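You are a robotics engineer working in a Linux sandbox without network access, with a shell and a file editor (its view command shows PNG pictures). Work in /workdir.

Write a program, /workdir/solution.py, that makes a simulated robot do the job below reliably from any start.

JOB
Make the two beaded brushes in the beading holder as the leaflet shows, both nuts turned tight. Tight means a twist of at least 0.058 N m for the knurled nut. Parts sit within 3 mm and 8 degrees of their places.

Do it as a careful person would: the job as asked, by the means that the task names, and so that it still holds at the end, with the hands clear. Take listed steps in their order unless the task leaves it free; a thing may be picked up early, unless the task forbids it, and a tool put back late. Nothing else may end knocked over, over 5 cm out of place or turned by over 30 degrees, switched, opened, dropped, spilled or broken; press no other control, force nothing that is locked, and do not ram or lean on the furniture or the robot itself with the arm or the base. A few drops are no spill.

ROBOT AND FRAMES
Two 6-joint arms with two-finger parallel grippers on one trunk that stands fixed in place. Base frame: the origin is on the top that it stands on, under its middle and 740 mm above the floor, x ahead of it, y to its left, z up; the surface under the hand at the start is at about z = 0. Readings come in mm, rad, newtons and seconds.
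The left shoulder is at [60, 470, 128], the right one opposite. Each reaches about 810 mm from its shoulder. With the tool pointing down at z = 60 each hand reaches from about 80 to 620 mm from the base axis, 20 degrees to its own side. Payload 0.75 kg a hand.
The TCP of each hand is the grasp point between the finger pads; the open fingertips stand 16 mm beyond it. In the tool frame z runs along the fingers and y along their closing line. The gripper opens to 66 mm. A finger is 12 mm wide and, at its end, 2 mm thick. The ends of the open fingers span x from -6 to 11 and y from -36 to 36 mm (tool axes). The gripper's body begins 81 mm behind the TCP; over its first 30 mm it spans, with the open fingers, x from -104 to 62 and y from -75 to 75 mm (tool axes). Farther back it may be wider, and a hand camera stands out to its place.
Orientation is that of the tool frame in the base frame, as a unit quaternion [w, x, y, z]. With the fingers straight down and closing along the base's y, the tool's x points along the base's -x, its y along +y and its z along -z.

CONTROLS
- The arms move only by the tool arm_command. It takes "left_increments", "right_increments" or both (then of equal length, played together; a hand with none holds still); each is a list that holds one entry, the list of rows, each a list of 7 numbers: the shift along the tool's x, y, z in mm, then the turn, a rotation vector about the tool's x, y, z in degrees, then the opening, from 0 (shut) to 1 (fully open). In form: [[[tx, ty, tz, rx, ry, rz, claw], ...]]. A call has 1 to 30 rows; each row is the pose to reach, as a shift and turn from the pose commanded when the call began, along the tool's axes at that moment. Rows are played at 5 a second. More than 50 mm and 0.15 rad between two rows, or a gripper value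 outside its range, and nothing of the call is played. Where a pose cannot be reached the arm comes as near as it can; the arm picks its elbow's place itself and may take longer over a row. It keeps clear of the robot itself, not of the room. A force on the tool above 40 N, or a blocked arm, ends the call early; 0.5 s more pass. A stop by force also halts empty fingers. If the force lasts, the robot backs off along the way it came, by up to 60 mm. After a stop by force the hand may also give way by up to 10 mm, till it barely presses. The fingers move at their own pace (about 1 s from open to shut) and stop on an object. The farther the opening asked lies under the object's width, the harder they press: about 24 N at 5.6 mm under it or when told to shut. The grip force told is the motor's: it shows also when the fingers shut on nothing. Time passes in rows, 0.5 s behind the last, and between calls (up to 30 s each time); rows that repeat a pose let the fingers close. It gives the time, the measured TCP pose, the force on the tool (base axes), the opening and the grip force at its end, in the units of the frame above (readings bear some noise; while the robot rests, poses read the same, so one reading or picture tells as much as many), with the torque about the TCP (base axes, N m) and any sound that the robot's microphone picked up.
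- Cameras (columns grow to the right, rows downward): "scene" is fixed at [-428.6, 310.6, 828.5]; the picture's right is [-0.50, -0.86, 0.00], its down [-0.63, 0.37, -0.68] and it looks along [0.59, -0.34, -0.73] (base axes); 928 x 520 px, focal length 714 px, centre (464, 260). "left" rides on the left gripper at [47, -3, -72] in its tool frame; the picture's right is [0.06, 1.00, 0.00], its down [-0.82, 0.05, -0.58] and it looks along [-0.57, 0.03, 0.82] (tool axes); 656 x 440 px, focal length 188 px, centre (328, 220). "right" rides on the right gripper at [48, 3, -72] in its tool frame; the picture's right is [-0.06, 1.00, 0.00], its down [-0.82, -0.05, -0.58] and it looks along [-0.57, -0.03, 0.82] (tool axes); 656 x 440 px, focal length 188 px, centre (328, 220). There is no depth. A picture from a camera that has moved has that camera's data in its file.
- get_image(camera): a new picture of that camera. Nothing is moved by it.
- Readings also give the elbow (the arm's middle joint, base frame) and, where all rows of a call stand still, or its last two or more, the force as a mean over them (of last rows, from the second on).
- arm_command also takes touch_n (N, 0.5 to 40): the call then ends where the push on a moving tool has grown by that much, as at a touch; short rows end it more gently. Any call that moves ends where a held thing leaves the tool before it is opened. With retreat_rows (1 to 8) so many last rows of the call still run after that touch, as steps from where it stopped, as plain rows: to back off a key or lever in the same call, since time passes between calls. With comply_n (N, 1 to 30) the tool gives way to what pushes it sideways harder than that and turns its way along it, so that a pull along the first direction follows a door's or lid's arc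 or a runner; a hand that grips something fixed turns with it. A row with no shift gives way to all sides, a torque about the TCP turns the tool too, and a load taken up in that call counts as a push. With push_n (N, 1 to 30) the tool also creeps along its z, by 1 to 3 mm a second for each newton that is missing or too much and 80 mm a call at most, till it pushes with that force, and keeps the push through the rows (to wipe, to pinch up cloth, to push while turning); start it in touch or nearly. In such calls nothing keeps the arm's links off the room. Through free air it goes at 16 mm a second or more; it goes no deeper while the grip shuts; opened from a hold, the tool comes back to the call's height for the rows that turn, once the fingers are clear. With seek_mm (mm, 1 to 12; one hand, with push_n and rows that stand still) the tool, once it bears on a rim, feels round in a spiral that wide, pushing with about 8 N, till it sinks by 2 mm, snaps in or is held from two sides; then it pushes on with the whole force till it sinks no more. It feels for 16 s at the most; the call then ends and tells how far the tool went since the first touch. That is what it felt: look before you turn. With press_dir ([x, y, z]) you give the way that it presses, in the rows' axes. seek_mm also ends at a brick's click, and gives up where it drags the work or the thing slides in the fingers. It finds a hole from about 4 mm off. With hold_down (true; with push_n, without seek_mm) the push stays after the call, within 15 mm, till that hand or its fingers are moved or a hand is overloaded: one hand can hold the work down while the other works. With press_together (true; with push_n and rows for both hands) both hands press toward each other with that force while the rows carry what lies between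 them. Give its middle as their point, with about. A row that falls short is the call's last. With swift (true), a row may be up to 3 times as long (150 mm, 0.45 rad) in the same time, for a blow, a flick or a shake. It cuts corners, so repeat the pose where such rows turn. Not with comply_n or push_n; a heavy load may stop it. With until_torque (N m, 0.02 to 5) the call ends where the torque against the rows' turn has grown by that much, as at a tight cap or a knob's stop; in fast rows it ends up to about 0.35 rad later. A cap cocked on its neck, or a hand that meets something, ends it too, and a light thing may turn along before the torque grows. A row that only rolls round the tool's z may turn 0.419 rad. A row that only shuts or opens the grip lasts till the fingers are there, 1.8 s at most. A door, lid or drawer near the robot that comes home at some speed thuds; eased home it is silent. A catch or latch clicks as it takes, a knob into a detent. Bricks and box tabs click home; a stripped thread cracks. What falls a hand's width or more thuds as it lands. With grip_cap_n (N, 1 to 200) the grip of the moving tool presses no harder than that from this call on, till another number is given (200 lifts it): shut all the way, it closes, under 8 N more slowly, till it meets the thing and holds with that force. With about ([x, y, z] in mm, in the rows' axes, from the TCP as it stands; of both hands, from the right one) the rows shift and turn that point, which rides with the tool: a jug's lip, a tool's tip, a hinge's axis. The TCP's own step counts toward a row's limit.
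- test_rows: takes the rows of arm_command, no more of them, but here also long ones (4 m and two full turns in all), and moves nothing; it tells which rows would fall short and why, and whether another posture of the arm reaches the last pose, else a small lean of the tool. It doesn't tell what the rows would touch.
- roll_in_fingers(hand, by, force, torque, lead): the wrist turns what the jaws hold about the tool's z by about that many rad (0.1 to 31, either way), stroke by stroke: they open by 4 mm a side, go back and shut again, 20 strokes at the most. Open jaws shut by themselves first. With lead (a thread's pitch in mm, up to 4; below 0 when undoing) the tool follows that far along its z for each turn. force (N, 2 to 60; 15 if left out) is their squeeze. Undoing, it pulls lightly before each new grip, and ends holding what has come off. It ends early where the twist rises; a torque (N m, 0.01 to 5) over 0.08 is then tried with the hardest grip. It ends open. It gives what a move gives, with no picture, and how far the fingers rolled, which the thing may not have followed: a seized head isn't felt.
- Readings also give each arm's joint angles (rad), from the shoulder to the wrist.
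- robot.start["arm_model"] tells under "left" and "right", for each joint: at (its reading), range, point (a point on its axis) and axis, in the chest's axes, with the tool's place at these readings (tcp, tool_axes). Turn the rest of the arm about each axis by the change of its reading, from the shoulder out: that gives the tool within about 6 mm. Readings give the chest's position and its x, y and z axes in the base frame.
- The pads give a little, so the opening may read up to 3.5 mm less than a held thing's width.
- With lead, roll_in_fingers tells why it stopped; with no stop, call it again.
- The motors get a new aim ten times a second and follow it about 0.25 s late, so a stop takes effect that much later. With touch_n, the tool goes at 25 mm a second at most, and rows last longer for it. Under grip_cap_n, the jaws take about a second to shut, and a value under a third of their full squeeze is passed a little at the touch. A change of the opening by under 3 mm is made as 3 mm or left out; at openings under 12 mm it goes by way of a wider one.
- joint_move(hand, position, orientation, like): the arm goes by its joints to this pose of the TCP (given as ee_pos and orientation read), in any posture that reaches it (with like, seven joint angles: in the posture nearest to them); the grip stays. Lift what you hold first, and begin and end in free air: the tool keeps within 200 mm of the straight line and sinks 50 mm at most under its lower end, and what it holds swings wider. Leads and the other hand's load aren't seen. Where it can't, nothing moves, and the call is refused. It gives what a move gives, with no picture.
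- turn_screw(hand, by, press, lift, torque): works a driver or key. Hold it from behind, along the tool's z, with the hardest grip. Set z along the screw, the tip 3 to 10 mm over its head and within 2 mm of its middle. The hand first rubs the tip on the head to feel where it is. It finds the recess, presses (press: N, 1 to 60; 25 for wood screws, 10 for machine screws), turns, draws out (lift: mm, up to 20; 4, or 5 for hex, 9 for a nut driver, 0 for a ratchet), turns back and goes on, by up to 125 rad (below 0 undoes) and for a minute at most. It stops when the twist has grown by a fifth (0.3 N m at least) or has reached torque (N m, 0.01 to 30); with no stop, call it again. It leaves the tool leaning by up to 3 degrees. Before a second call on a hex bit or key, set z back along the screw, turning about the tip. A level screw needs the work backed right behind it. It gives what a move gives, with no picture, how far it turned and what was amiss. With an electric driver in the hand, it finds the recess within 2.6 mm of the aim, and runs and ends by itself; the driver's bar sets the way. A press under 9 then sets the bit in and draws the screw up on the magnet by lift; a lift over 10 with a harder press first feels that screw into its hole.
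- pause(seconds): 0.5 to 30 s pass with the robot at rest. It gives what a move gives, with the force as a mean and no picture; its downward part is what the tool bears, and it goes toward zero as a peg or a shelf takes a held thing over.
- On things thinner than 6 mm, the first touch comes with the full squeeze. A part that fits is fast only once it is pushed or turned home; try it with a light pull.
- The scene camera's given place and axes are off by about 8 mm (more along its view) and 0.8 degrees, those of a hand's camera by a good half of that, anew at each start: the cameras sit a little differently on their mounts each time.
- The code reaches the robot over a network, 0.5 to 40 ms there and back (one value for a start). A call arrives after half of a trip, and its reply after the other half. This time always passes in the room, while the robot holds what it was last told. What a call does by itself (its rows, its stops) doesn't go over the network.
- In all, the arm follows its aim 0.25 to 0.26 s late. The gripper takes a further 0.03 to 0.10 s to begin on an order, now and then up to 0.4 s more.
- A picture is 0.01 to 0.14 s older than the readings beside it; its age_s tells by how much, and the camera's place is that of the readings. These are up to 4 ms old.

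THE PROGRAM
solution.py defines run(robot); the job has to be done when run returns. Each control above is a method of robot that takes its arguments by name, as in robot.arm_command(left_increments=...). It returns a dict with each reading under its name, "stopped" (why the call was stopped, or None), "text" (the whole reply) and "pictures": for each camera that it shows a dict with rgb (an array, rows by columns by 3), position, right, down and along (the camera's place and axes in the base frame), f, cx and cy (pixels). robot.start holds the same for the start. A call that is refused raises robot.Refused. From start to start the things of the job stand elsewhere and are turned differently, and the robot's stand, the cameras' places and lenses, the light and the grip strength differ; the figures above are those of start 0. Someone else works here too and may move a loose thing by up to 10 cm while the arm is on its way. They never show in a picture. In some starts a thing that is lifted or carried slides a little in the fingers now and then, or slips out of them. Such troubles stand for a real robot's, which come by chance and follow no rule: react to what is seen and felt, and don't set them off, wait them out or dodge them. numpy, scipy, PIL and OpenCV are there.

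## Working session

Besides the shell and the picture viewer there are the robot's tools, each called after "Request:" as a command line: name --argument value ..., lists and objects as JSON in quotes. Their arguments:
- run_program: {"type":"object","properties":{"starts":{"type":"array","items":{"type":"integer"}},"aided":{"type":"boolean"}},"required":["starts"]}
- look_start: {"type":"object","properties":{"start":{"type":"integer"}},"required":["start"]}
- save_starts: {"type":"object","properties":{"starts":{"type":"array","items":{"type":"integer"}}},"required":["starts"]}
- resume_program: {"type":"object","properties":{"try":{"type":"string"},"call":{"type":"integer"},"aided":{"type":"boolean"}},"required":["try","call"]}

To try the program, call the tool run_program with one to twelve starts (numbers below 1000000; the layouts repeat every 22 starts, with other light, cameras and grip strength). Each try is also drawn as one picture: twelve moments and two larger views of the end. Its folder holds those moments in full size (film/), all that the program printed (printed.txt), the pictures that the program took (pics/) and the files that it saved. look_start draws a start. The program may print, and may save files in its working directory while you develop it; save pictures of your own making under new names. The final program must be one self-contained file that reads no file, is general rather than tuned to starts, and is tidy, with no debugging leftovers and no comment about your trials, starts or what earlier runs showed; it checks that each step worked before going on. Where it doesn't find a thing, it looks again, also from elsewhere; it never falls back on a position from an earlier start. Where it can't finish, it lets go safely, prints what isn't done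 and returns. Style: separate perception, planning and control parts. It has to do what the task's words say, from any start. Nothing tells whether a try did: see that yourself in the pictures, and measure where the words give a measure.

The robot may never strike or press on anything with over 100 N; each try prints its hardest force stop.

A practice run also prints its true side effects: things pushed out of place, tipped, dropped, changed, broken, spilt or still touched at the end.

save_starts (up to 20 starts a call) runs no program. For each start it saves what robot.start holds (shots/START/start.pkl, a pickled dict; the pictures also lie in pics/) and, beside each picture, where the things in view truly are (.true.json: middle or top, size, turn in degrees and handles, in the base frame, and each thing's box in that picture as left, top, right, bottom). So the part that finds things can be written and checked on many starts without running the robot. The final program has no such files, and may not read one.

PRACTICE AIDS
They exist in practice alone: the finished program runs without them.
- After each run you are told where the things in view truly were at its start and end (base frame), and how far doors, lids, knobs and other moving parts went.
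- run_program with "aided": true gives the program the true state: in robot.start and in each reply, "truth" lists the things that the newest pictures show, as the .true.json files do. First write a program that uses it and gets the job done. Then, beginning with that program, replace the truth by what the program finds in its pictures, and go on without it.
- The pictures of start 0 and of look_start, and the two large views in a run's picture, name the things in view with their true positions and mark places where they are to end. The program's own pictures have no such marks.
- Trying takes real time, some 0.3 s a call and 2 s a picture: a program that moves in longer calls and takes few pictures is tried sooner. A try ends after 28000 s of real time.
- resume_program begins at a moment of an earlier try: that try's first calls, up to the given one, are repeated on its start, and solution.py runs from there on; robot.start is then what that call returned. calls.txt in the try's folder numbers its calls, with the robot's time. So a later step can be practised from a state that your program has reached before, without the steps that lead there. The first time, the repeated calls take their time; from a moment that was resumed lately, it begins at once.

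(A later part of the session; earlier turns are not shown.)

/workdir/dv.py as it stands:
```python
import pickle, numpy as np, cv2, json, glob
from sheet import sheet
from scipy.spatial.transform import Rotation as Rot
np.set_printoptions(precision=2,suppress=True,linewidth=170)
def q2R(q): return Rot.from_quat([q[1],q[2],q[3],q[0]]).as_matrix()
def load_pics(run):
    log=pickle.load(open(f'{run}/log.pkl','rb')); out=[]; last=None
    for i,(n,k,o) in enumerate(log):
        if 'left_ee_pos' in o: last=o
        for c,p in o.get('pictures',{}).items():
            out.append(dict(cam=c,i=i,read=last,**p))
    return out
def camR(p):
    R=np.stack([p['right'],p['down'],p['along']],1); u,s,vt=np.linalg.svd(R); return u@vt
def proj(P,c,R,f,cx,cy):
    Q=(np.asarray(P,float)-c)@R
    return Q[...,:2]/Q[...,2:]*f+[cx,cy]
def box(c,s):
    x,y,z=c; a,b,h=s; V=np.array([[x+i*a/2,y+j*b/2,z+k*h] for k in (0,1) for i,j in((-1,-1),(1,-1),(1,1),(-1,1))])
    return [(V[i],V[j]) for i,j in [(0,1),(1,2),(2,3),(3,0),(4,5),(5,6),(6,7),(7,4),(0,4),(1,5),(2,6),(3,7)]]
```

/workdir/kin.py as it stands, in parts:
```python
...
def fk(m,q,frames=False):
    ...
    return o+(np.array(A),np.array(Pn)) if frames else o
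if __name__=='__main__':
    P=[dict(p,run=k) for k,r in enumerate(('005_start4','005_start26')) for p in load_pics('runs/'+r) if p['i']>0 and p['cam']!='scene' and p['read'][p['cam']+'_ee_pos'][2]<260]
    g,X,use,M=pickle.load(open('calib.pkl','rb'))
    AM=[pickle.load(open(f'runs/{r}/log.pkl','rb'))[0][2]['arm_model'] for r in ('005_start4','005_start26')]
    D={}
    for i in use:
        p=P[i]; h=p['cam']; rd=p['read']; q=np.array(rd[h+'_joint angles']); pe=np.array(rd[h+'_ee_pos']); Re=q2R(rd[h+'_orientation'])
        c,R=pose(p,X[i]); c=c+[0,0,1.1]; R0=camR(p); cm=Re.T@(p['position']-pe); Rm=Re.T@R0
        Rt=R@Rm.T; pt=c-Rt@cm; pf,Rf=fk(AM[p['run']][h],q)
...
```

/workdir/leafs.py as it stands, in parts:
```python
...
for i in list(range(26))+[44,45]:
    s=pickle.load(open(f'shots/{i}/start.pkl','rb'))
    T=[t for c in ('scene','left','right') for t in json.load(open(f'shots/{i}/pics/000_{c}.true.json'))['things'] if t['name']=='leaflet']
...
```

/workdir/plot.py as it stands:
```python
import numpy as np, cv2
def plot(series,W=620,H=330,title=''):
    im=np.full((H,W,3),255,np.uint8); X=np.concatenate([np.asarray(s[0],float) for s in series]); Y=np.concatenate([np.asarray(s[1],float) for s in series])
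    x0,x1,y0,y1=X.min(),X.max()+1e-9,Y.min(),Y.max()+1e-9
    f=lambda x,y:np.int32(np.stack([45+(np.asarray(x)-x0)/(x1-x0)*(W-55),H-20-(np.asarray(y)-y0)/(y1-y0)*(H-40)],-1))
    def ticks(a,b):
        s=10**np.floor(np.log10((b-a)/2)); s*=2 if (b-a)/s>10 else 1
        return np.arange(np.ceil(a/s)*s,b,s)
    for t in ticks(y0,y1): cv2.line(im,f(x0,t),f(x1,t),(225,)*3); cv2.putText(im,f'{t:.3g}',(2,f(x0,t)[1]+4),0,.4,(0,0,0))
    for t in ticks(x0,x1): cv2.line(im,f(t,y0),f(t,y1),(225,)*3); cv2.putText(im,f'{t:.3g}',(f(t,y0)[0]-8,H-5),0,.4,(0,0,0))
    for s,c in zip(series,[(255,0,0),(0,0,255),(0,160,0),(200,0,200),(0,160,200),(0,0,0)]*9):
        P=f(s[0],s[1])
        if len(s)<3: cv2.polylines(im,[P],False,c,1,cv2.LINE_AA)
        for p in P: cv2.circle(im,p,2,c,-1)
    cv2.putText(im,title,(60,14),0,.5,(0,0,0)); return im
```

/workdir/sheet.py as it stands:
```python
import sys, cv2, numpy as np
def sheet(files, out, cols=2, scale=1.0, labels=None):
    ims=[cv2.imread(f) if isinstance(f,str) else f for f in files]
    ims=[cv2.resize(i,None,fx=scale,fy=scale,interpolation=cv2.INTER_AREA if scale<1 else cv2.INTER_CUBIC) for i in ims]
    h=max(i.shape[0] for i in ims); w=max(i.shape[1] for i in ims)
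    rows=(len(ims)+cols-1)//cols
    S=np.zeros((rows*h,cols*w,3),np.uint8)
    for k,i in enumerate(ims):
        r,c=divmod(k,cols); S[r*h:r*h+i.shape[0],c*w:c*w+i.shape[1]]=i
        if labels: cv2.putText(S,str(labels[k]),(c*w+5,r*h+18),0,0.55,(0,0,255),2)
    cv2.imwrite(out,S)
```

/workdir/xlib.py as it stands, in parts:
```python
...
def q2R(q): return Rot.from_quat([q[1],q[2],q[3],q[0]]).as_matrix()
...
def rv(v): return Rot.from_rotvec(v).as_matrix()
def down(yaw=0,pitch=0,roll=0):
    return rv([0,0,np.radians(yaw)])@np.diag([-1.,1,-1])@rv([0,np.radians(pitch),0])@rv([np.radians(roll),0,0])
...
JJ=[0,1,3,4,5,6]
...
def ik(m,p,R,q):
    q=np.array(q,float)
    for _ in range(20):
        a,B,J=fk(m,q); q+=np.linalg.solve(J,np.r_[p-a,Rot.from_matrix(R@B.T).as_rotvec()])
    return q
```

View /workdir/v/a.png

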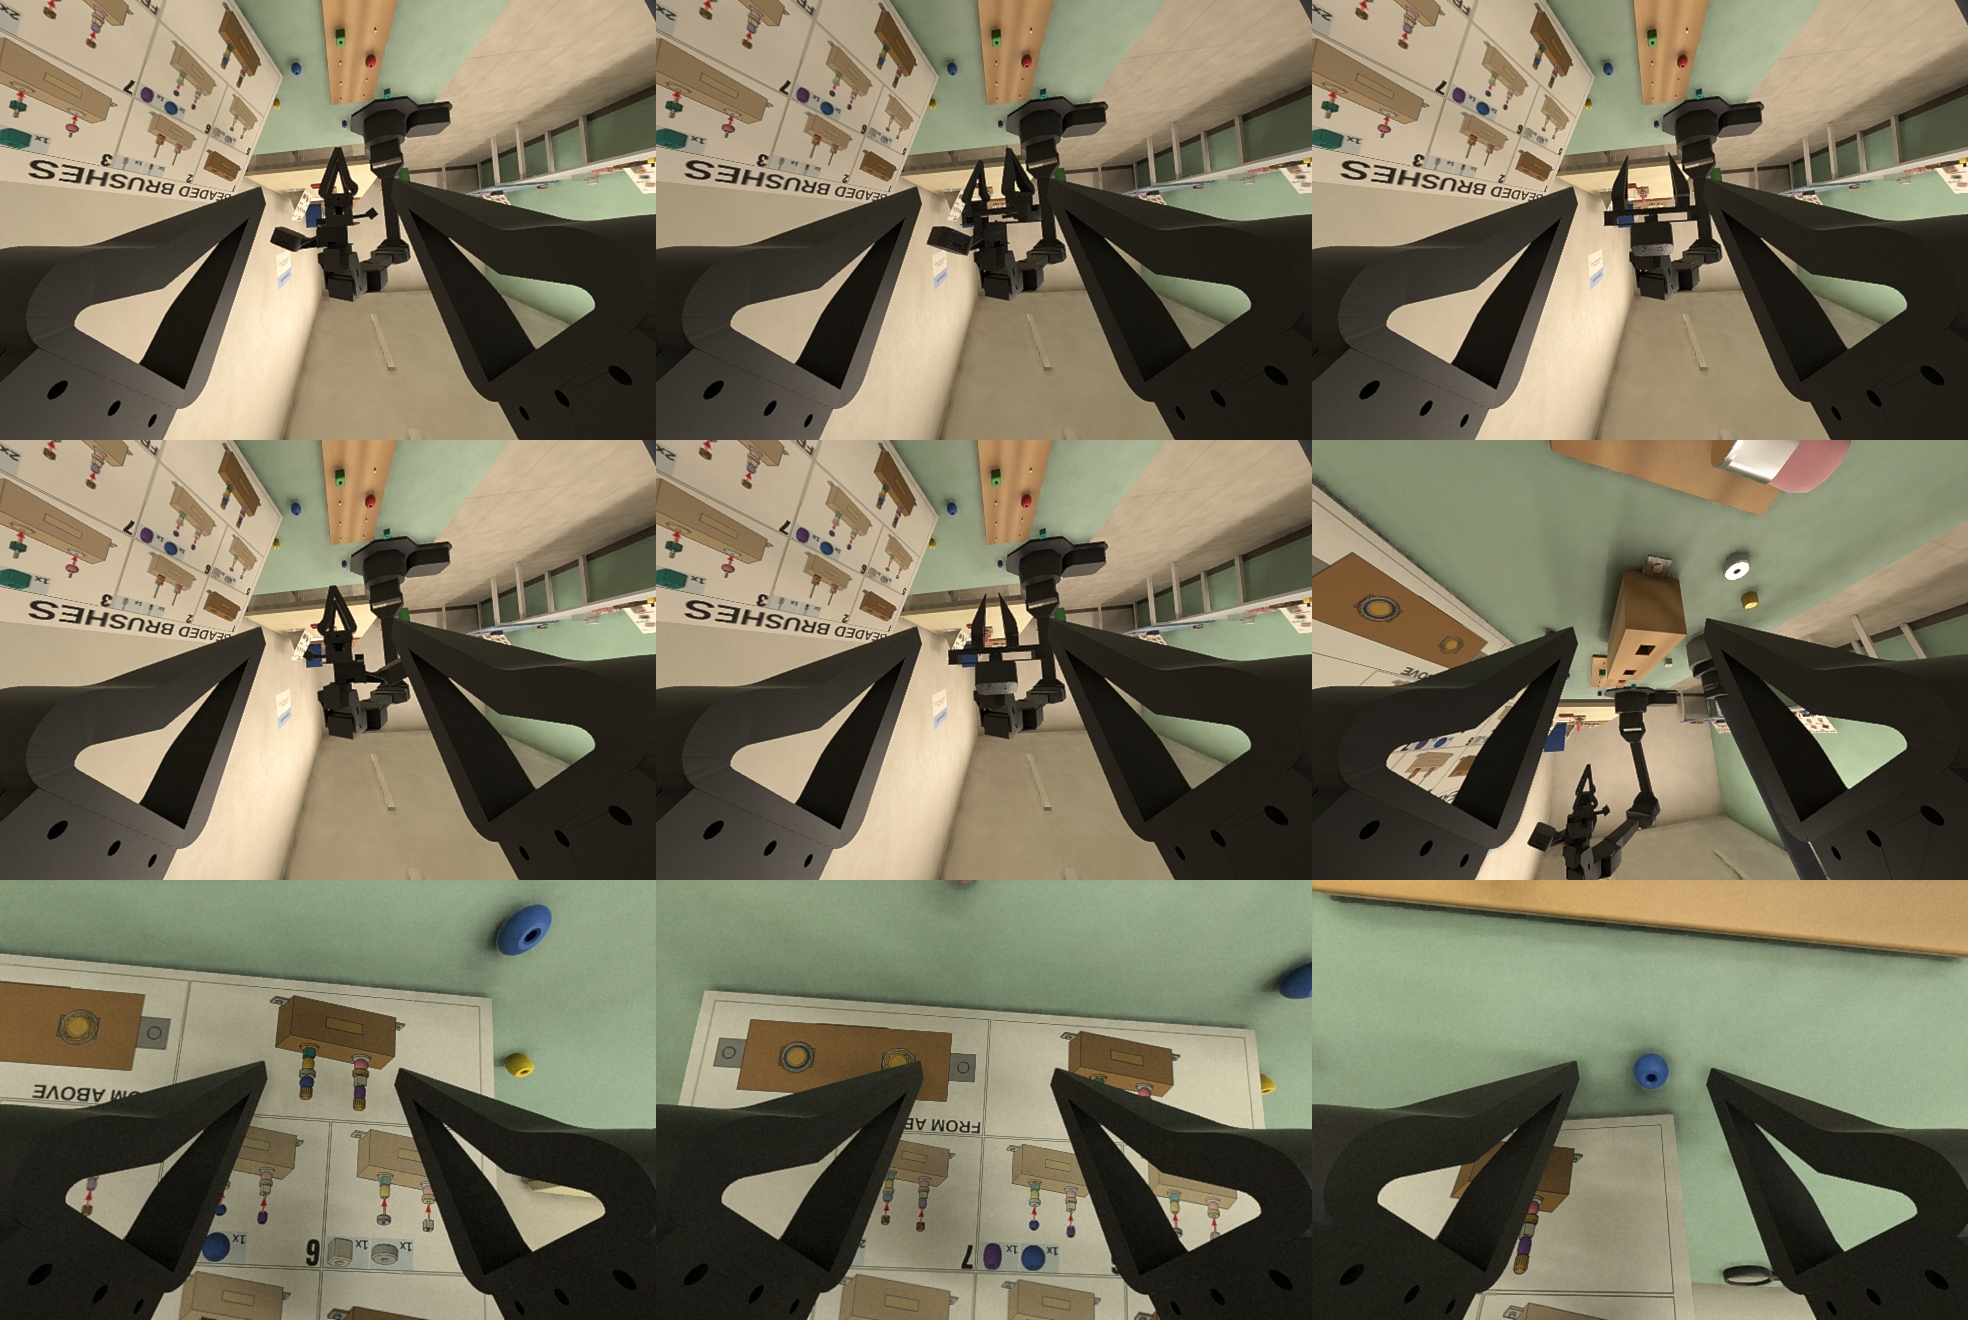

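```bash
cd /workdir; cat > t2.py <<'E'
from kin import *
P=load_pics('runs/008_start4')[3:]; AM=pickle.load(open('runs/008_start4/log.pkl','rb'))[0][2]['arm_model']
CAL={'left':([-0.4,-0.14,0.7,1.78,-1.08,-0.35],[-0.06,-1.97,2.93],[-0.26,-0.4,0.03]),'right':([0.35,0.22,0.24,-0.52,-0.76,3.16],[-0.22,0.01,0.62],[-0.23,-0.42,0.12])}
def true(rd,h):
    q=np.array(rd[h+'_joint angles']); a,A=fk(AM[h],q); q2=q.copy(); q2[[0,1,3,4,5,6]]+=np.radians(CAL[h][0]); b,B=fk(AM[h],q2)
    return np.array(rd[h+'_ee_pos'])+b-a,B@A.T@q2R(rd[h+'_orientation'])
def cam(p):
    h=p['cam']; rd=p['read']; Re=q2R(rd[h+'_orientation']); pt,Rt=true(rd,h)
    return pt+Rt@(Re.T@(p['position']-rd[h+'_ee_pos'])+CAL[h][1]),Rt@Rot.from_rotvec(np.radians(CAL[h][2])).as_matrix()@Re.T@camR(p)
def rect(p,o,u,v,ur,vr,s):
    U,V=np.meshgrid(np.arange(ur[0],ur[1],1/s),np.arange(vr[0],vr[1],1/s)); uv=proj(o+U[...,None]*u+V[...,None]*v,*cam(p),p['f'],p['cx'],p['cy'])-.5
    im=cv2.remap(p['rgb'][:,:,::-1],np.float32(uv[...,0]),np.float32(uv[...,1]),cv2.INTER_CUBIC); im=np.uint8(255*(im/255)**.6)
    for a in range(int(np.ceil(ur[0]/20)*20),ur[1],20): x=int((a-ur[0])*s); im[::4,x]=(0,0,255); cv2.putText(im,str(a),(x-10,12),0,.4,(255,0,0))
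    for a in range(int(np.ceil(vr[0]/20)*20),vr[1],20): y=int((a-vr[0])*s); im[y,::4]=(0,0,255); cv2.putText(im,str(a),(0,y+4),0,.4,(255,0,0))
    return im
if __name__=='__main__':
    ims=[]
    for k,ax,off in ((0,0,-33),(2,1,0),(4,1,0)):
        pt,Rt=true(P[k]['read'],'left'); ims.append(rect(P[k],pt+Rt[:,1]*off*(ax==0)*0,Rt[:,ax],Rt[:,2],(-120,100),(-250,40),2.8))
    sheet(ims,'v/a.png',3)
E
python3 t2.py
```

```text
(no output)
```

View /workdir/v/a.png

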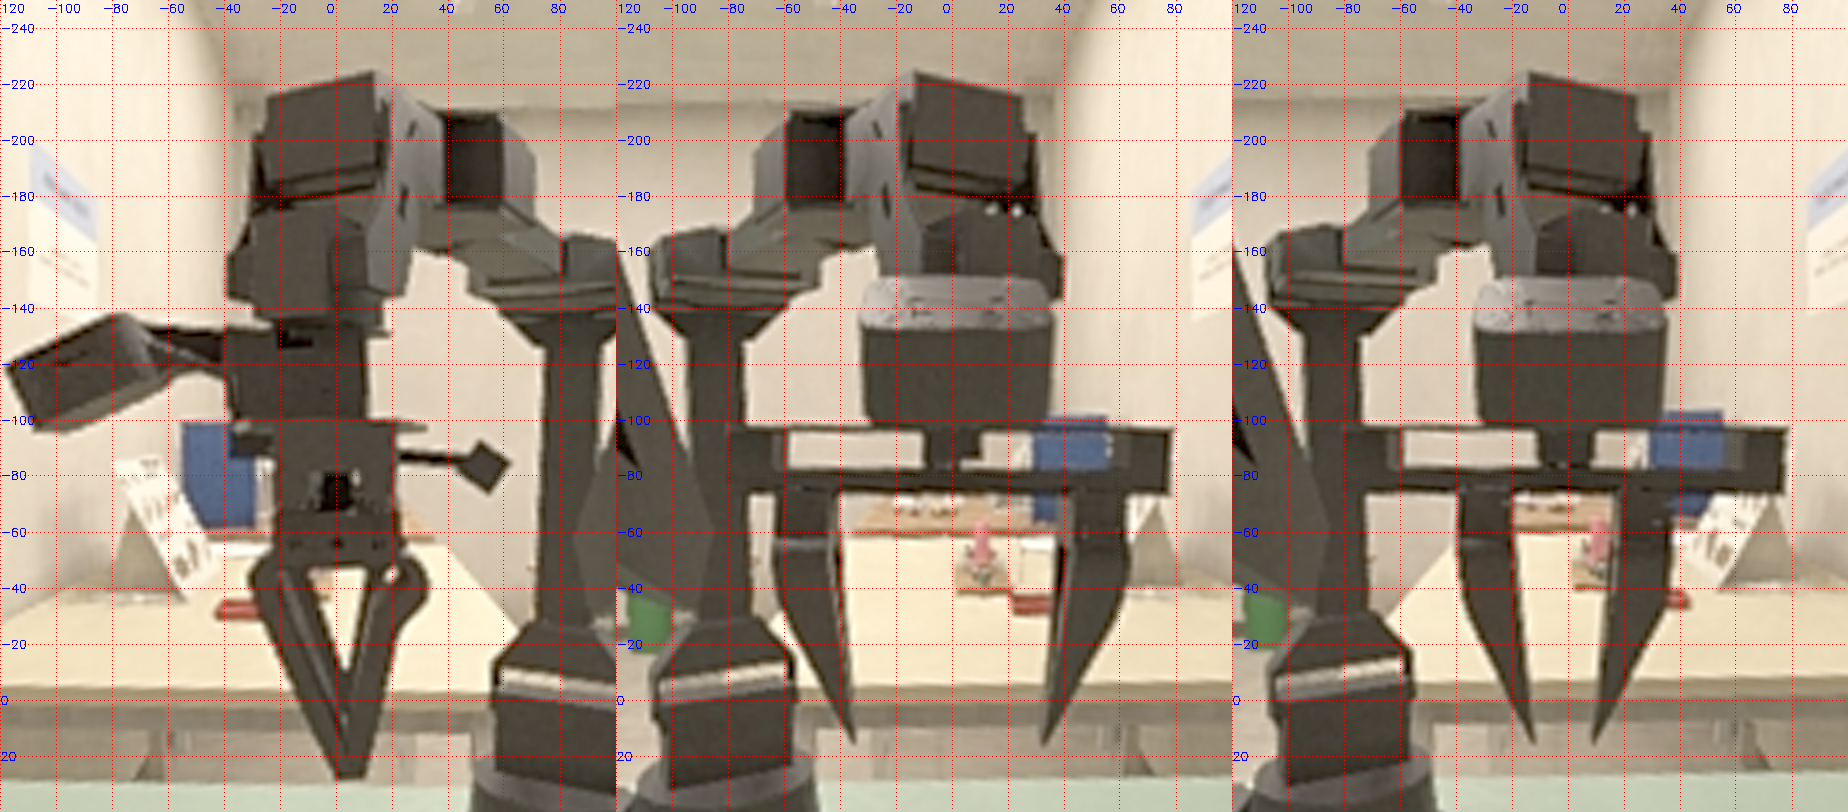

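```bash
cd /workdir; cat > t3.py <<'E'
from t2 import *
def c(p,x,y,w,h,s,flip=False):
    a=cv2.resize(p['rgb'][y:y+h,x:x+w,::-1],None,fx=s,fy=s,interpolation=cv2.INTER_CUBIC); return a[::-1,::-1].copy() if flip else a
ims=[c(P[6],270,110,135,135,4,1),c(P[6],30,100,110,100,5,1),c(P[7],100,130,110,100,5,1),c(P[8],250,150,165,90,3.4),c(P[9],250,130,165,110,3.4),c(P[10],250,130,165,110,3.4)]
sheet(ims,'v/a.png',3)
for p,uv in ((P[8],[(264.5,181),(267,197),(403.5,188),(395,204)]),):
    cc,R=cam(p); pt,Rt=true(p['read'],'left'); o=Rt.T@(cc-pt)
    for u in uv:
        d=Rt.T@R@[(u[0]-328)/p['f'],(u[1]-220)/p['f'],1]; print(o+d*(16-o[2])/d[2])
Q=load_pics('runs/005_start4'); ims=[]
for i in (5,6,21,12,10):
    s=pickle.load(open(f'shots/{i}/start.pkl','rb'))['pictures']['scene']
    U,V=np.meshgrid(np.arange(-350,100,1.2),np.arange(800,-20,-1.2)); uv=proj(np.stack([U,0*U,V],-1),s['position'],camR(s),s['f'],s['cx'],s['cy'])
    im=cv2.remap(s['rgb'][:,:,::-1],np.float32(uv[...,0]),np.float32(uv[...,1]),cv2.INTER_CUBIC)
    for a in range(-300,100,100): x=int((a+350)/1.2); im[::4,x]=(0,0,255); cv2.putText(im,str(a),(x-10,12),0,.4,(0,0,255))
    for a in range(0,800,100): y=int((800-a)/1.2); im[y,::4]=(0,0,255); cv2.putText(im,str(a),(0,y+4),0,.4,(0,0,255))
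    ims.append(im)
sheet(ims,'v/b.png',5,.8)
E
python3 t3.py
```

```text
[  8.72 -32.75  16.  ]
[ -0.03 -32.67  16.  ]
[ 8.82 35.65 16.  ]
[-0.5  33.86 16.  ]
```

View /workdir/v/a.png

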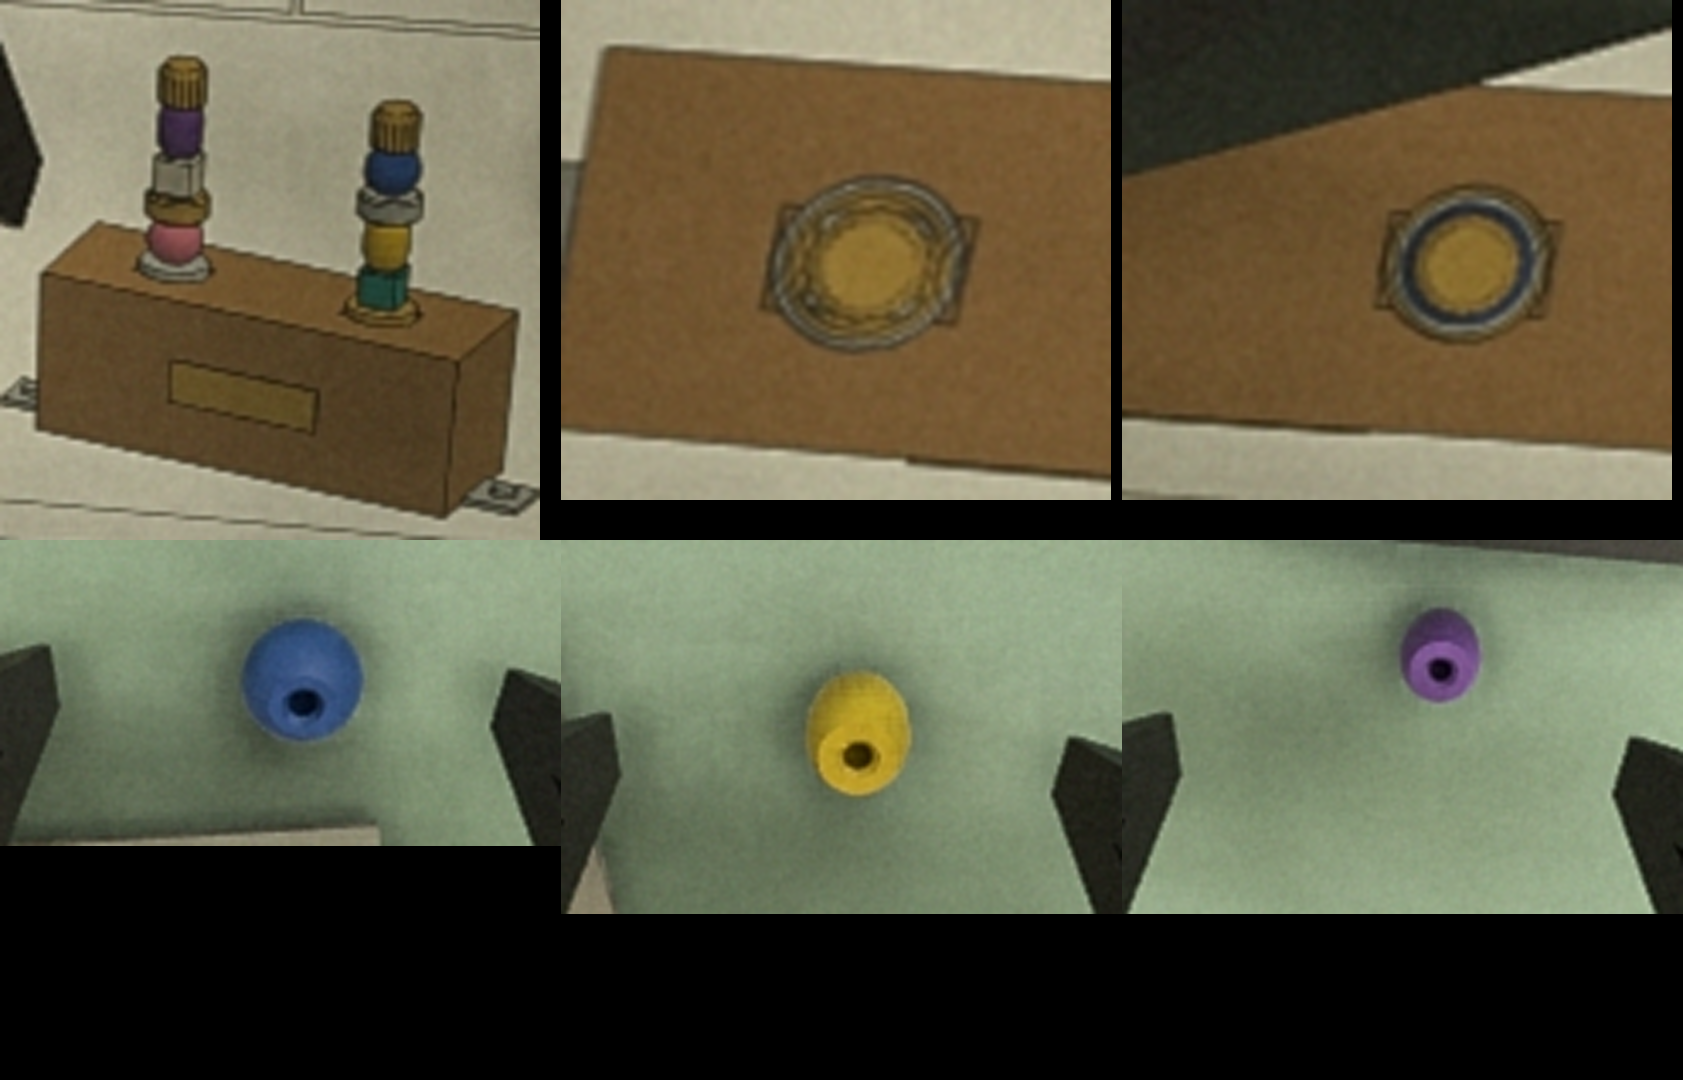

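View /workdir/v/b.png

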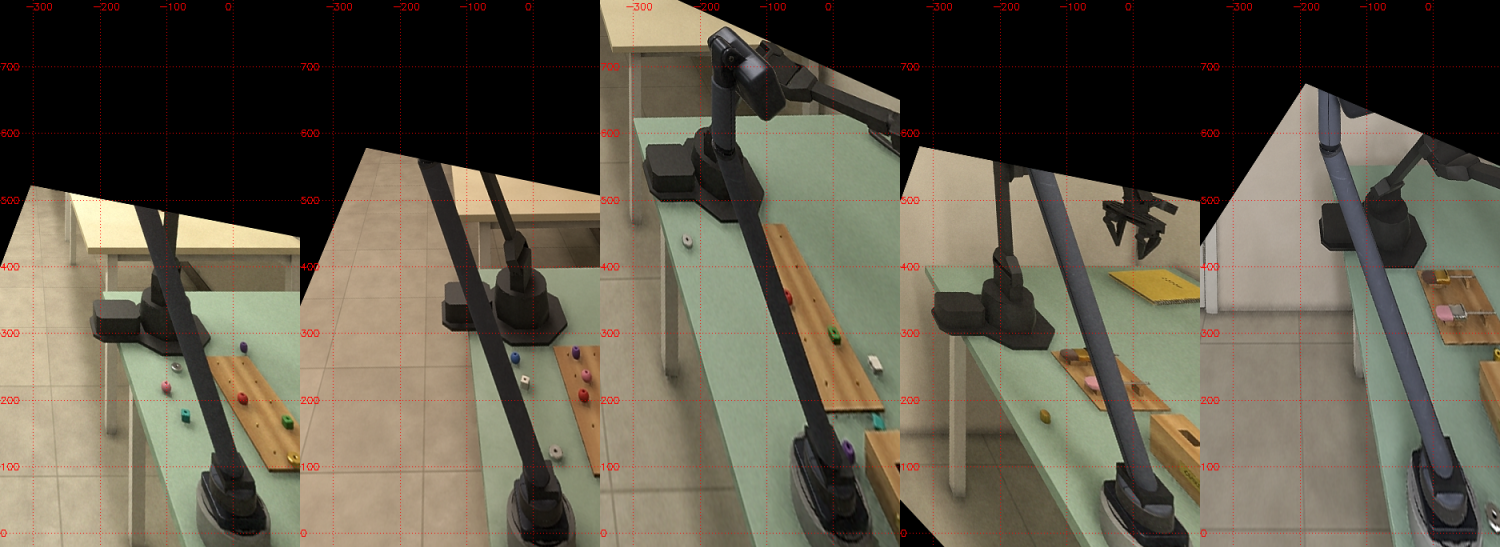

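```bash
cd /workdir
cat > t4.py <<'E'
import xlib
from xlib import *
from dv import *
from plot import plot
ims=[]; D=[]
for run in ('005_start4','005_start26','004_start4','008_start4'):
    log=pickle.load(open(f'runs/{run}/log.pkl','rb')); st=log[0][2]
    for h in ('right','left'):
        m=st['arm_model'][h]; p=np.array(st[h+'_ee_pos'])+[0,0,.9]; R=down(0); q=np.array(st[h+'_joint angles'])[JJ]
        for n,k,o in log[1:]:
            if n!='arm_command' or h+'_increments' not in k: continue
            if 'short' in o['text']: print(run,h,[l for l in o['text'].split('\n') if 'short' in l]); break
            rows=np.array(k[h+'_increments'][0]); qs=[]
            qm=np.array(o[h+'_joint angles'])[JJ]
            for r in rows[-5:]: qs.append(ik(m,p+R@r[:3],R@rv(np.radians(r[3:6])),qm))
            p,R=p+R@rows[-1,:3],R@rv(np.radians(rows[-1,3:6]))
            a,B,J=fk(m,qm); qq=np.zeros(7); qq[JJ]=qm
            import kin
            _,_,A,Pn=kin.fk(m,qq,True); A=A[JJ];Pn=Pn[JJ]
            coms=[(1,Pn[1]*.3+Pn[2]*.7,.8),(2,(Pn[2]+Pn[3])/2,.32),(3,(Pn[3]+Pn[4])/2,.41),(4,(Pn[4]+Pn[5])/2,.11),(5,a+B@[5,0,-110],.6)]
            tau=np.array([sum(A[j]@np.cross(c-Pn[j],[0,0,-9.81*w]) for i,c,w in coms if i>=j) for j in range(6)])/1000
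            D.append((qs[-1]-qm,qs[-1]-qs[0],tau))
E_,V,T=[np.array(x) for x in zip(*D)]
for j in range(6):
    u=V[:,j]>.02; d=V[:,j]<-.02; x=T[:,j] if j not in (0,) else T[:,1]
    ims.append(plot([(x[u],E_[u,j]*1e3,0),(x[d],E_[d,j]*1e3,0)],title=str(j)))
    print(j,[np.polyfit(x[s],E_[s,j]*1e3,1) for s in (u,d)])
sheet(ims,'v/a.png',3)
E
python3 t4.py
```

```text
005_start4 left ['left hand out of reach, approached as far as the arm can: row 8 (row 8: joint 5 at its end (1 is at the shoulder); short by 15.0 mm and 0.017 rad)']
005_start26 left ['left hand out of reach, approached as far as the arm can: row 8 (row 8: joint 5 at its end (1 is at the shoulder); short by 16.0 mm and 0.035 rad)']
008_start4 left ["left hand out of reach, approached as far as the arm can: row 1 (row 1: the arm would meet the robot's body; short by 17.0 mm and 0.0 rad)"]
0 [array([ 0.79, -5.76]), array([-0.11, -7.04])]
1 [array([-2.34, 15.86]), array([-4.89, -4.03])]
2 [array([ 3.8 , -9.54]), array([ 11.42, -49.81])]
3 [array([-27.83,   6.71]), array([-10.06,   3.99])]
4 [array([-8.03, -1.08]), array([-4.92, -8.47])]
5 [array([111.49,   1.54]), array([87.06, -6.57])]
```

View /workdir/v/a.png

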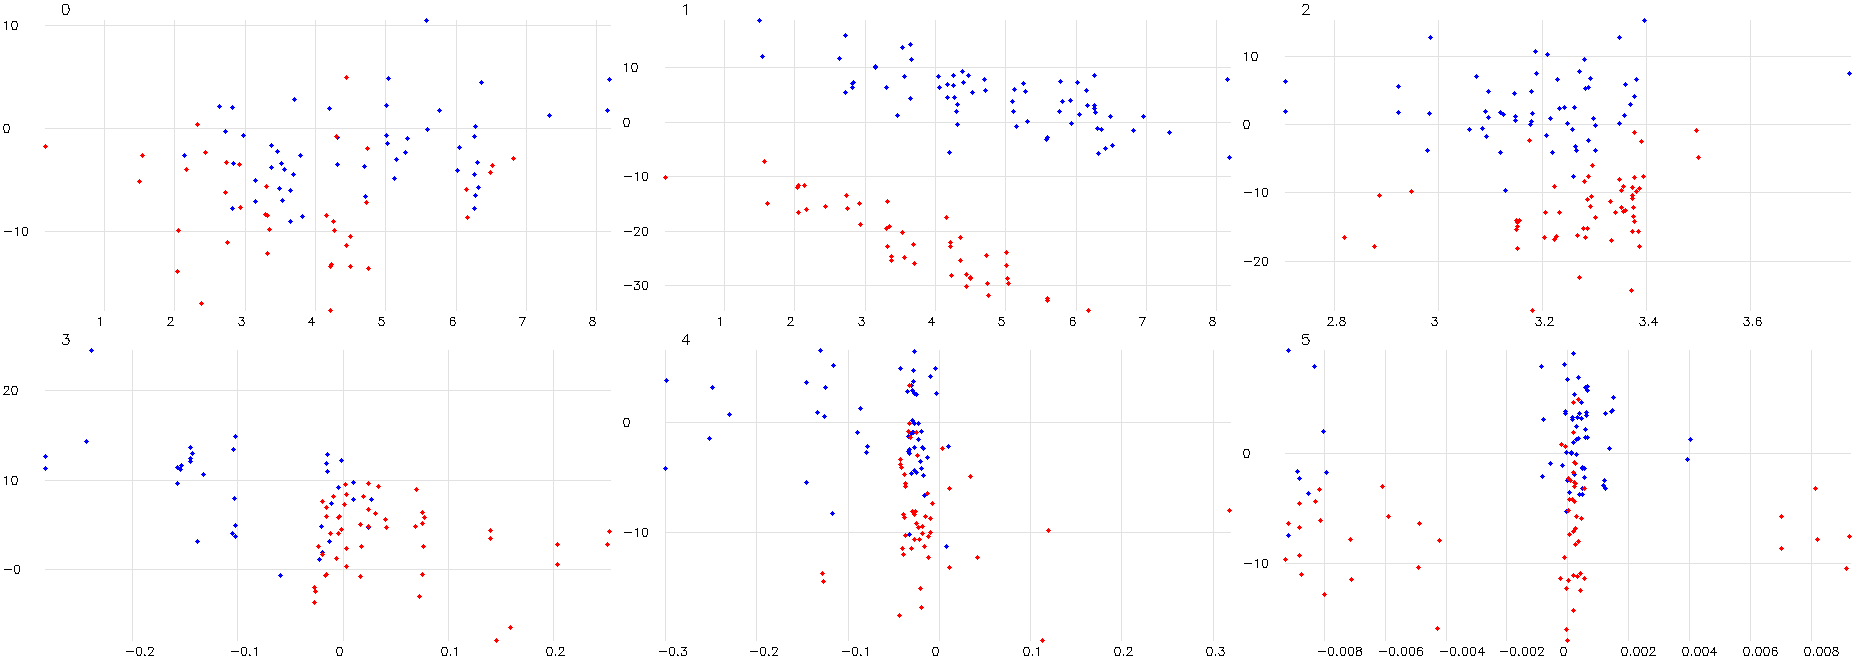

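```bash
cd /workdir && ls && cat xlib.py
```

```text
calib.pkl
calib.py
calib2.py
dv.py
exp1.py
exp2.py
exp3.py
exp4.py
kin.pkl
kin.py
kin2.py
leafs.py
pics
plot.py
runs
sheet.py
shots
solution.py
start0
t1.py
t2.py
t3.py
t4.py
v
xlib.py
import numpy as np, pickle, time, os
from scipy.spatial.transform import Rotation as Rot
def q2R(q): return Rot.from_quat([q[1],q[2],q[3],q[0]]).as_matrix()
def R2q(R):
    q=Rot.from_matrix(R).as_quat(); return [float(q[3]),float(q[0]),float(q[1]),float(q[2])]
def rv(v): return Rot.from_rotvec(v).as_matrix()
def down(yaw=0,pitch=0,roll=0):
    return rv([0,0,np.radians(yaw)])@np.diag([-1.,1,-1])@rv([0,np.radians(pitch),0])@rv([np.radians(roll),0,0])
class X:
    def __init__(s,robot):
        s.r=robot; s.last=robot.start; s.log=[('start',None,robot.start)]
        s.cmd={h:s.pose(h) for h in ('left','right')}; s.claw={'left':1.,'right':1.}
    def pose(s,h): return np.array(s.last[h+'_ee_pos']),q2R(s.last[h+'_orientation'])
    def call(s,name,**k):
        t=time.time(); o=getattr(s.r,name)(**k); dt=time.time()-t
        if 'left_ee_pos' in o: s.last=o
        s.log.append((name,k,o)); s.dt=dt
        if o.get('stopped'): print('STOP',o['stopped'])
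        return o
    def rows(s,h,poses,**k):
        p0,R0=s.cmd[h]
        rows=[[*map(float,R0.T@(p-p0)),*map(float,np.degrees(Rot.from_matrix(R0.T@R).as_rotvec())),float(s.claw[h])] for p,R in poses]
        o=s.call('arm_command',**{h+'_increments':[rows]},**k)
        s.cmd[h]=poses[-1] if not o['stopped'] else s.pose(h)
        return o
    def go(s,h,p,R=None,step=30,hold=1,**k):
        p=np.array(p,float); p0,R0=s.cmd[h]; R=R0 if R is None else R
        w=Rot.from_matrix(R0.T@R).as_rotvec()
        n=int(max(1,np.ceil(np.linalg.norm(p-p0)/step),np.ceil(np.linalg.norm(w)/0.13)))
        P=[(p0+(p-p0)*i/n,R0@rv(w*i/n)) for i in range(1,n+1)]+[(p,R)]*hold
        for i in range(0,len(P),30): o=s.rows(h,P[i:i+30],**k)
        return o
    def pic(s,c): return s.call('get_image',camera=c)
    def save(s,n='log.pkl'): pickle.dump(s.log,open(n,'wb'))
JJ=[0,1,3,4,5,6]
def fk(m,q):
    R=np.eye(3); t=np.zeros(3); A=[];Pn=[]
    for k,j in enumerate(JJ):
        a=np.array(m['axis'][j]); p=np.array(m['point'][j])
        a=a/np.linalg.norm(a); A.append(R@a); Pn.append(R@p+t+[0,0,128])
        Rj=rv(a*(q[k]-m['at'][j])); t=t+R@(p-Rj@p); R=R@Rj
    u,s,vt=np.linalg.svd(R@np.array(m['tool_axes']).T); p=R@np.array(m['tcp'])+t+[0,0,128]; A=np.array(A)
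    return p,u@vt,np.concatenate([np.cross(A,p-np.array(Pn)),A],1).T
def ik(m,p,R,q):
    q=np.array(q,float)
    for _ in range(20):
        a,B,J=fk(m,q); q+=np.linalg.solve(J,np.r_[p-a,Rot.from_matrix(R@B.T).as_rotvec()])
    return q
```

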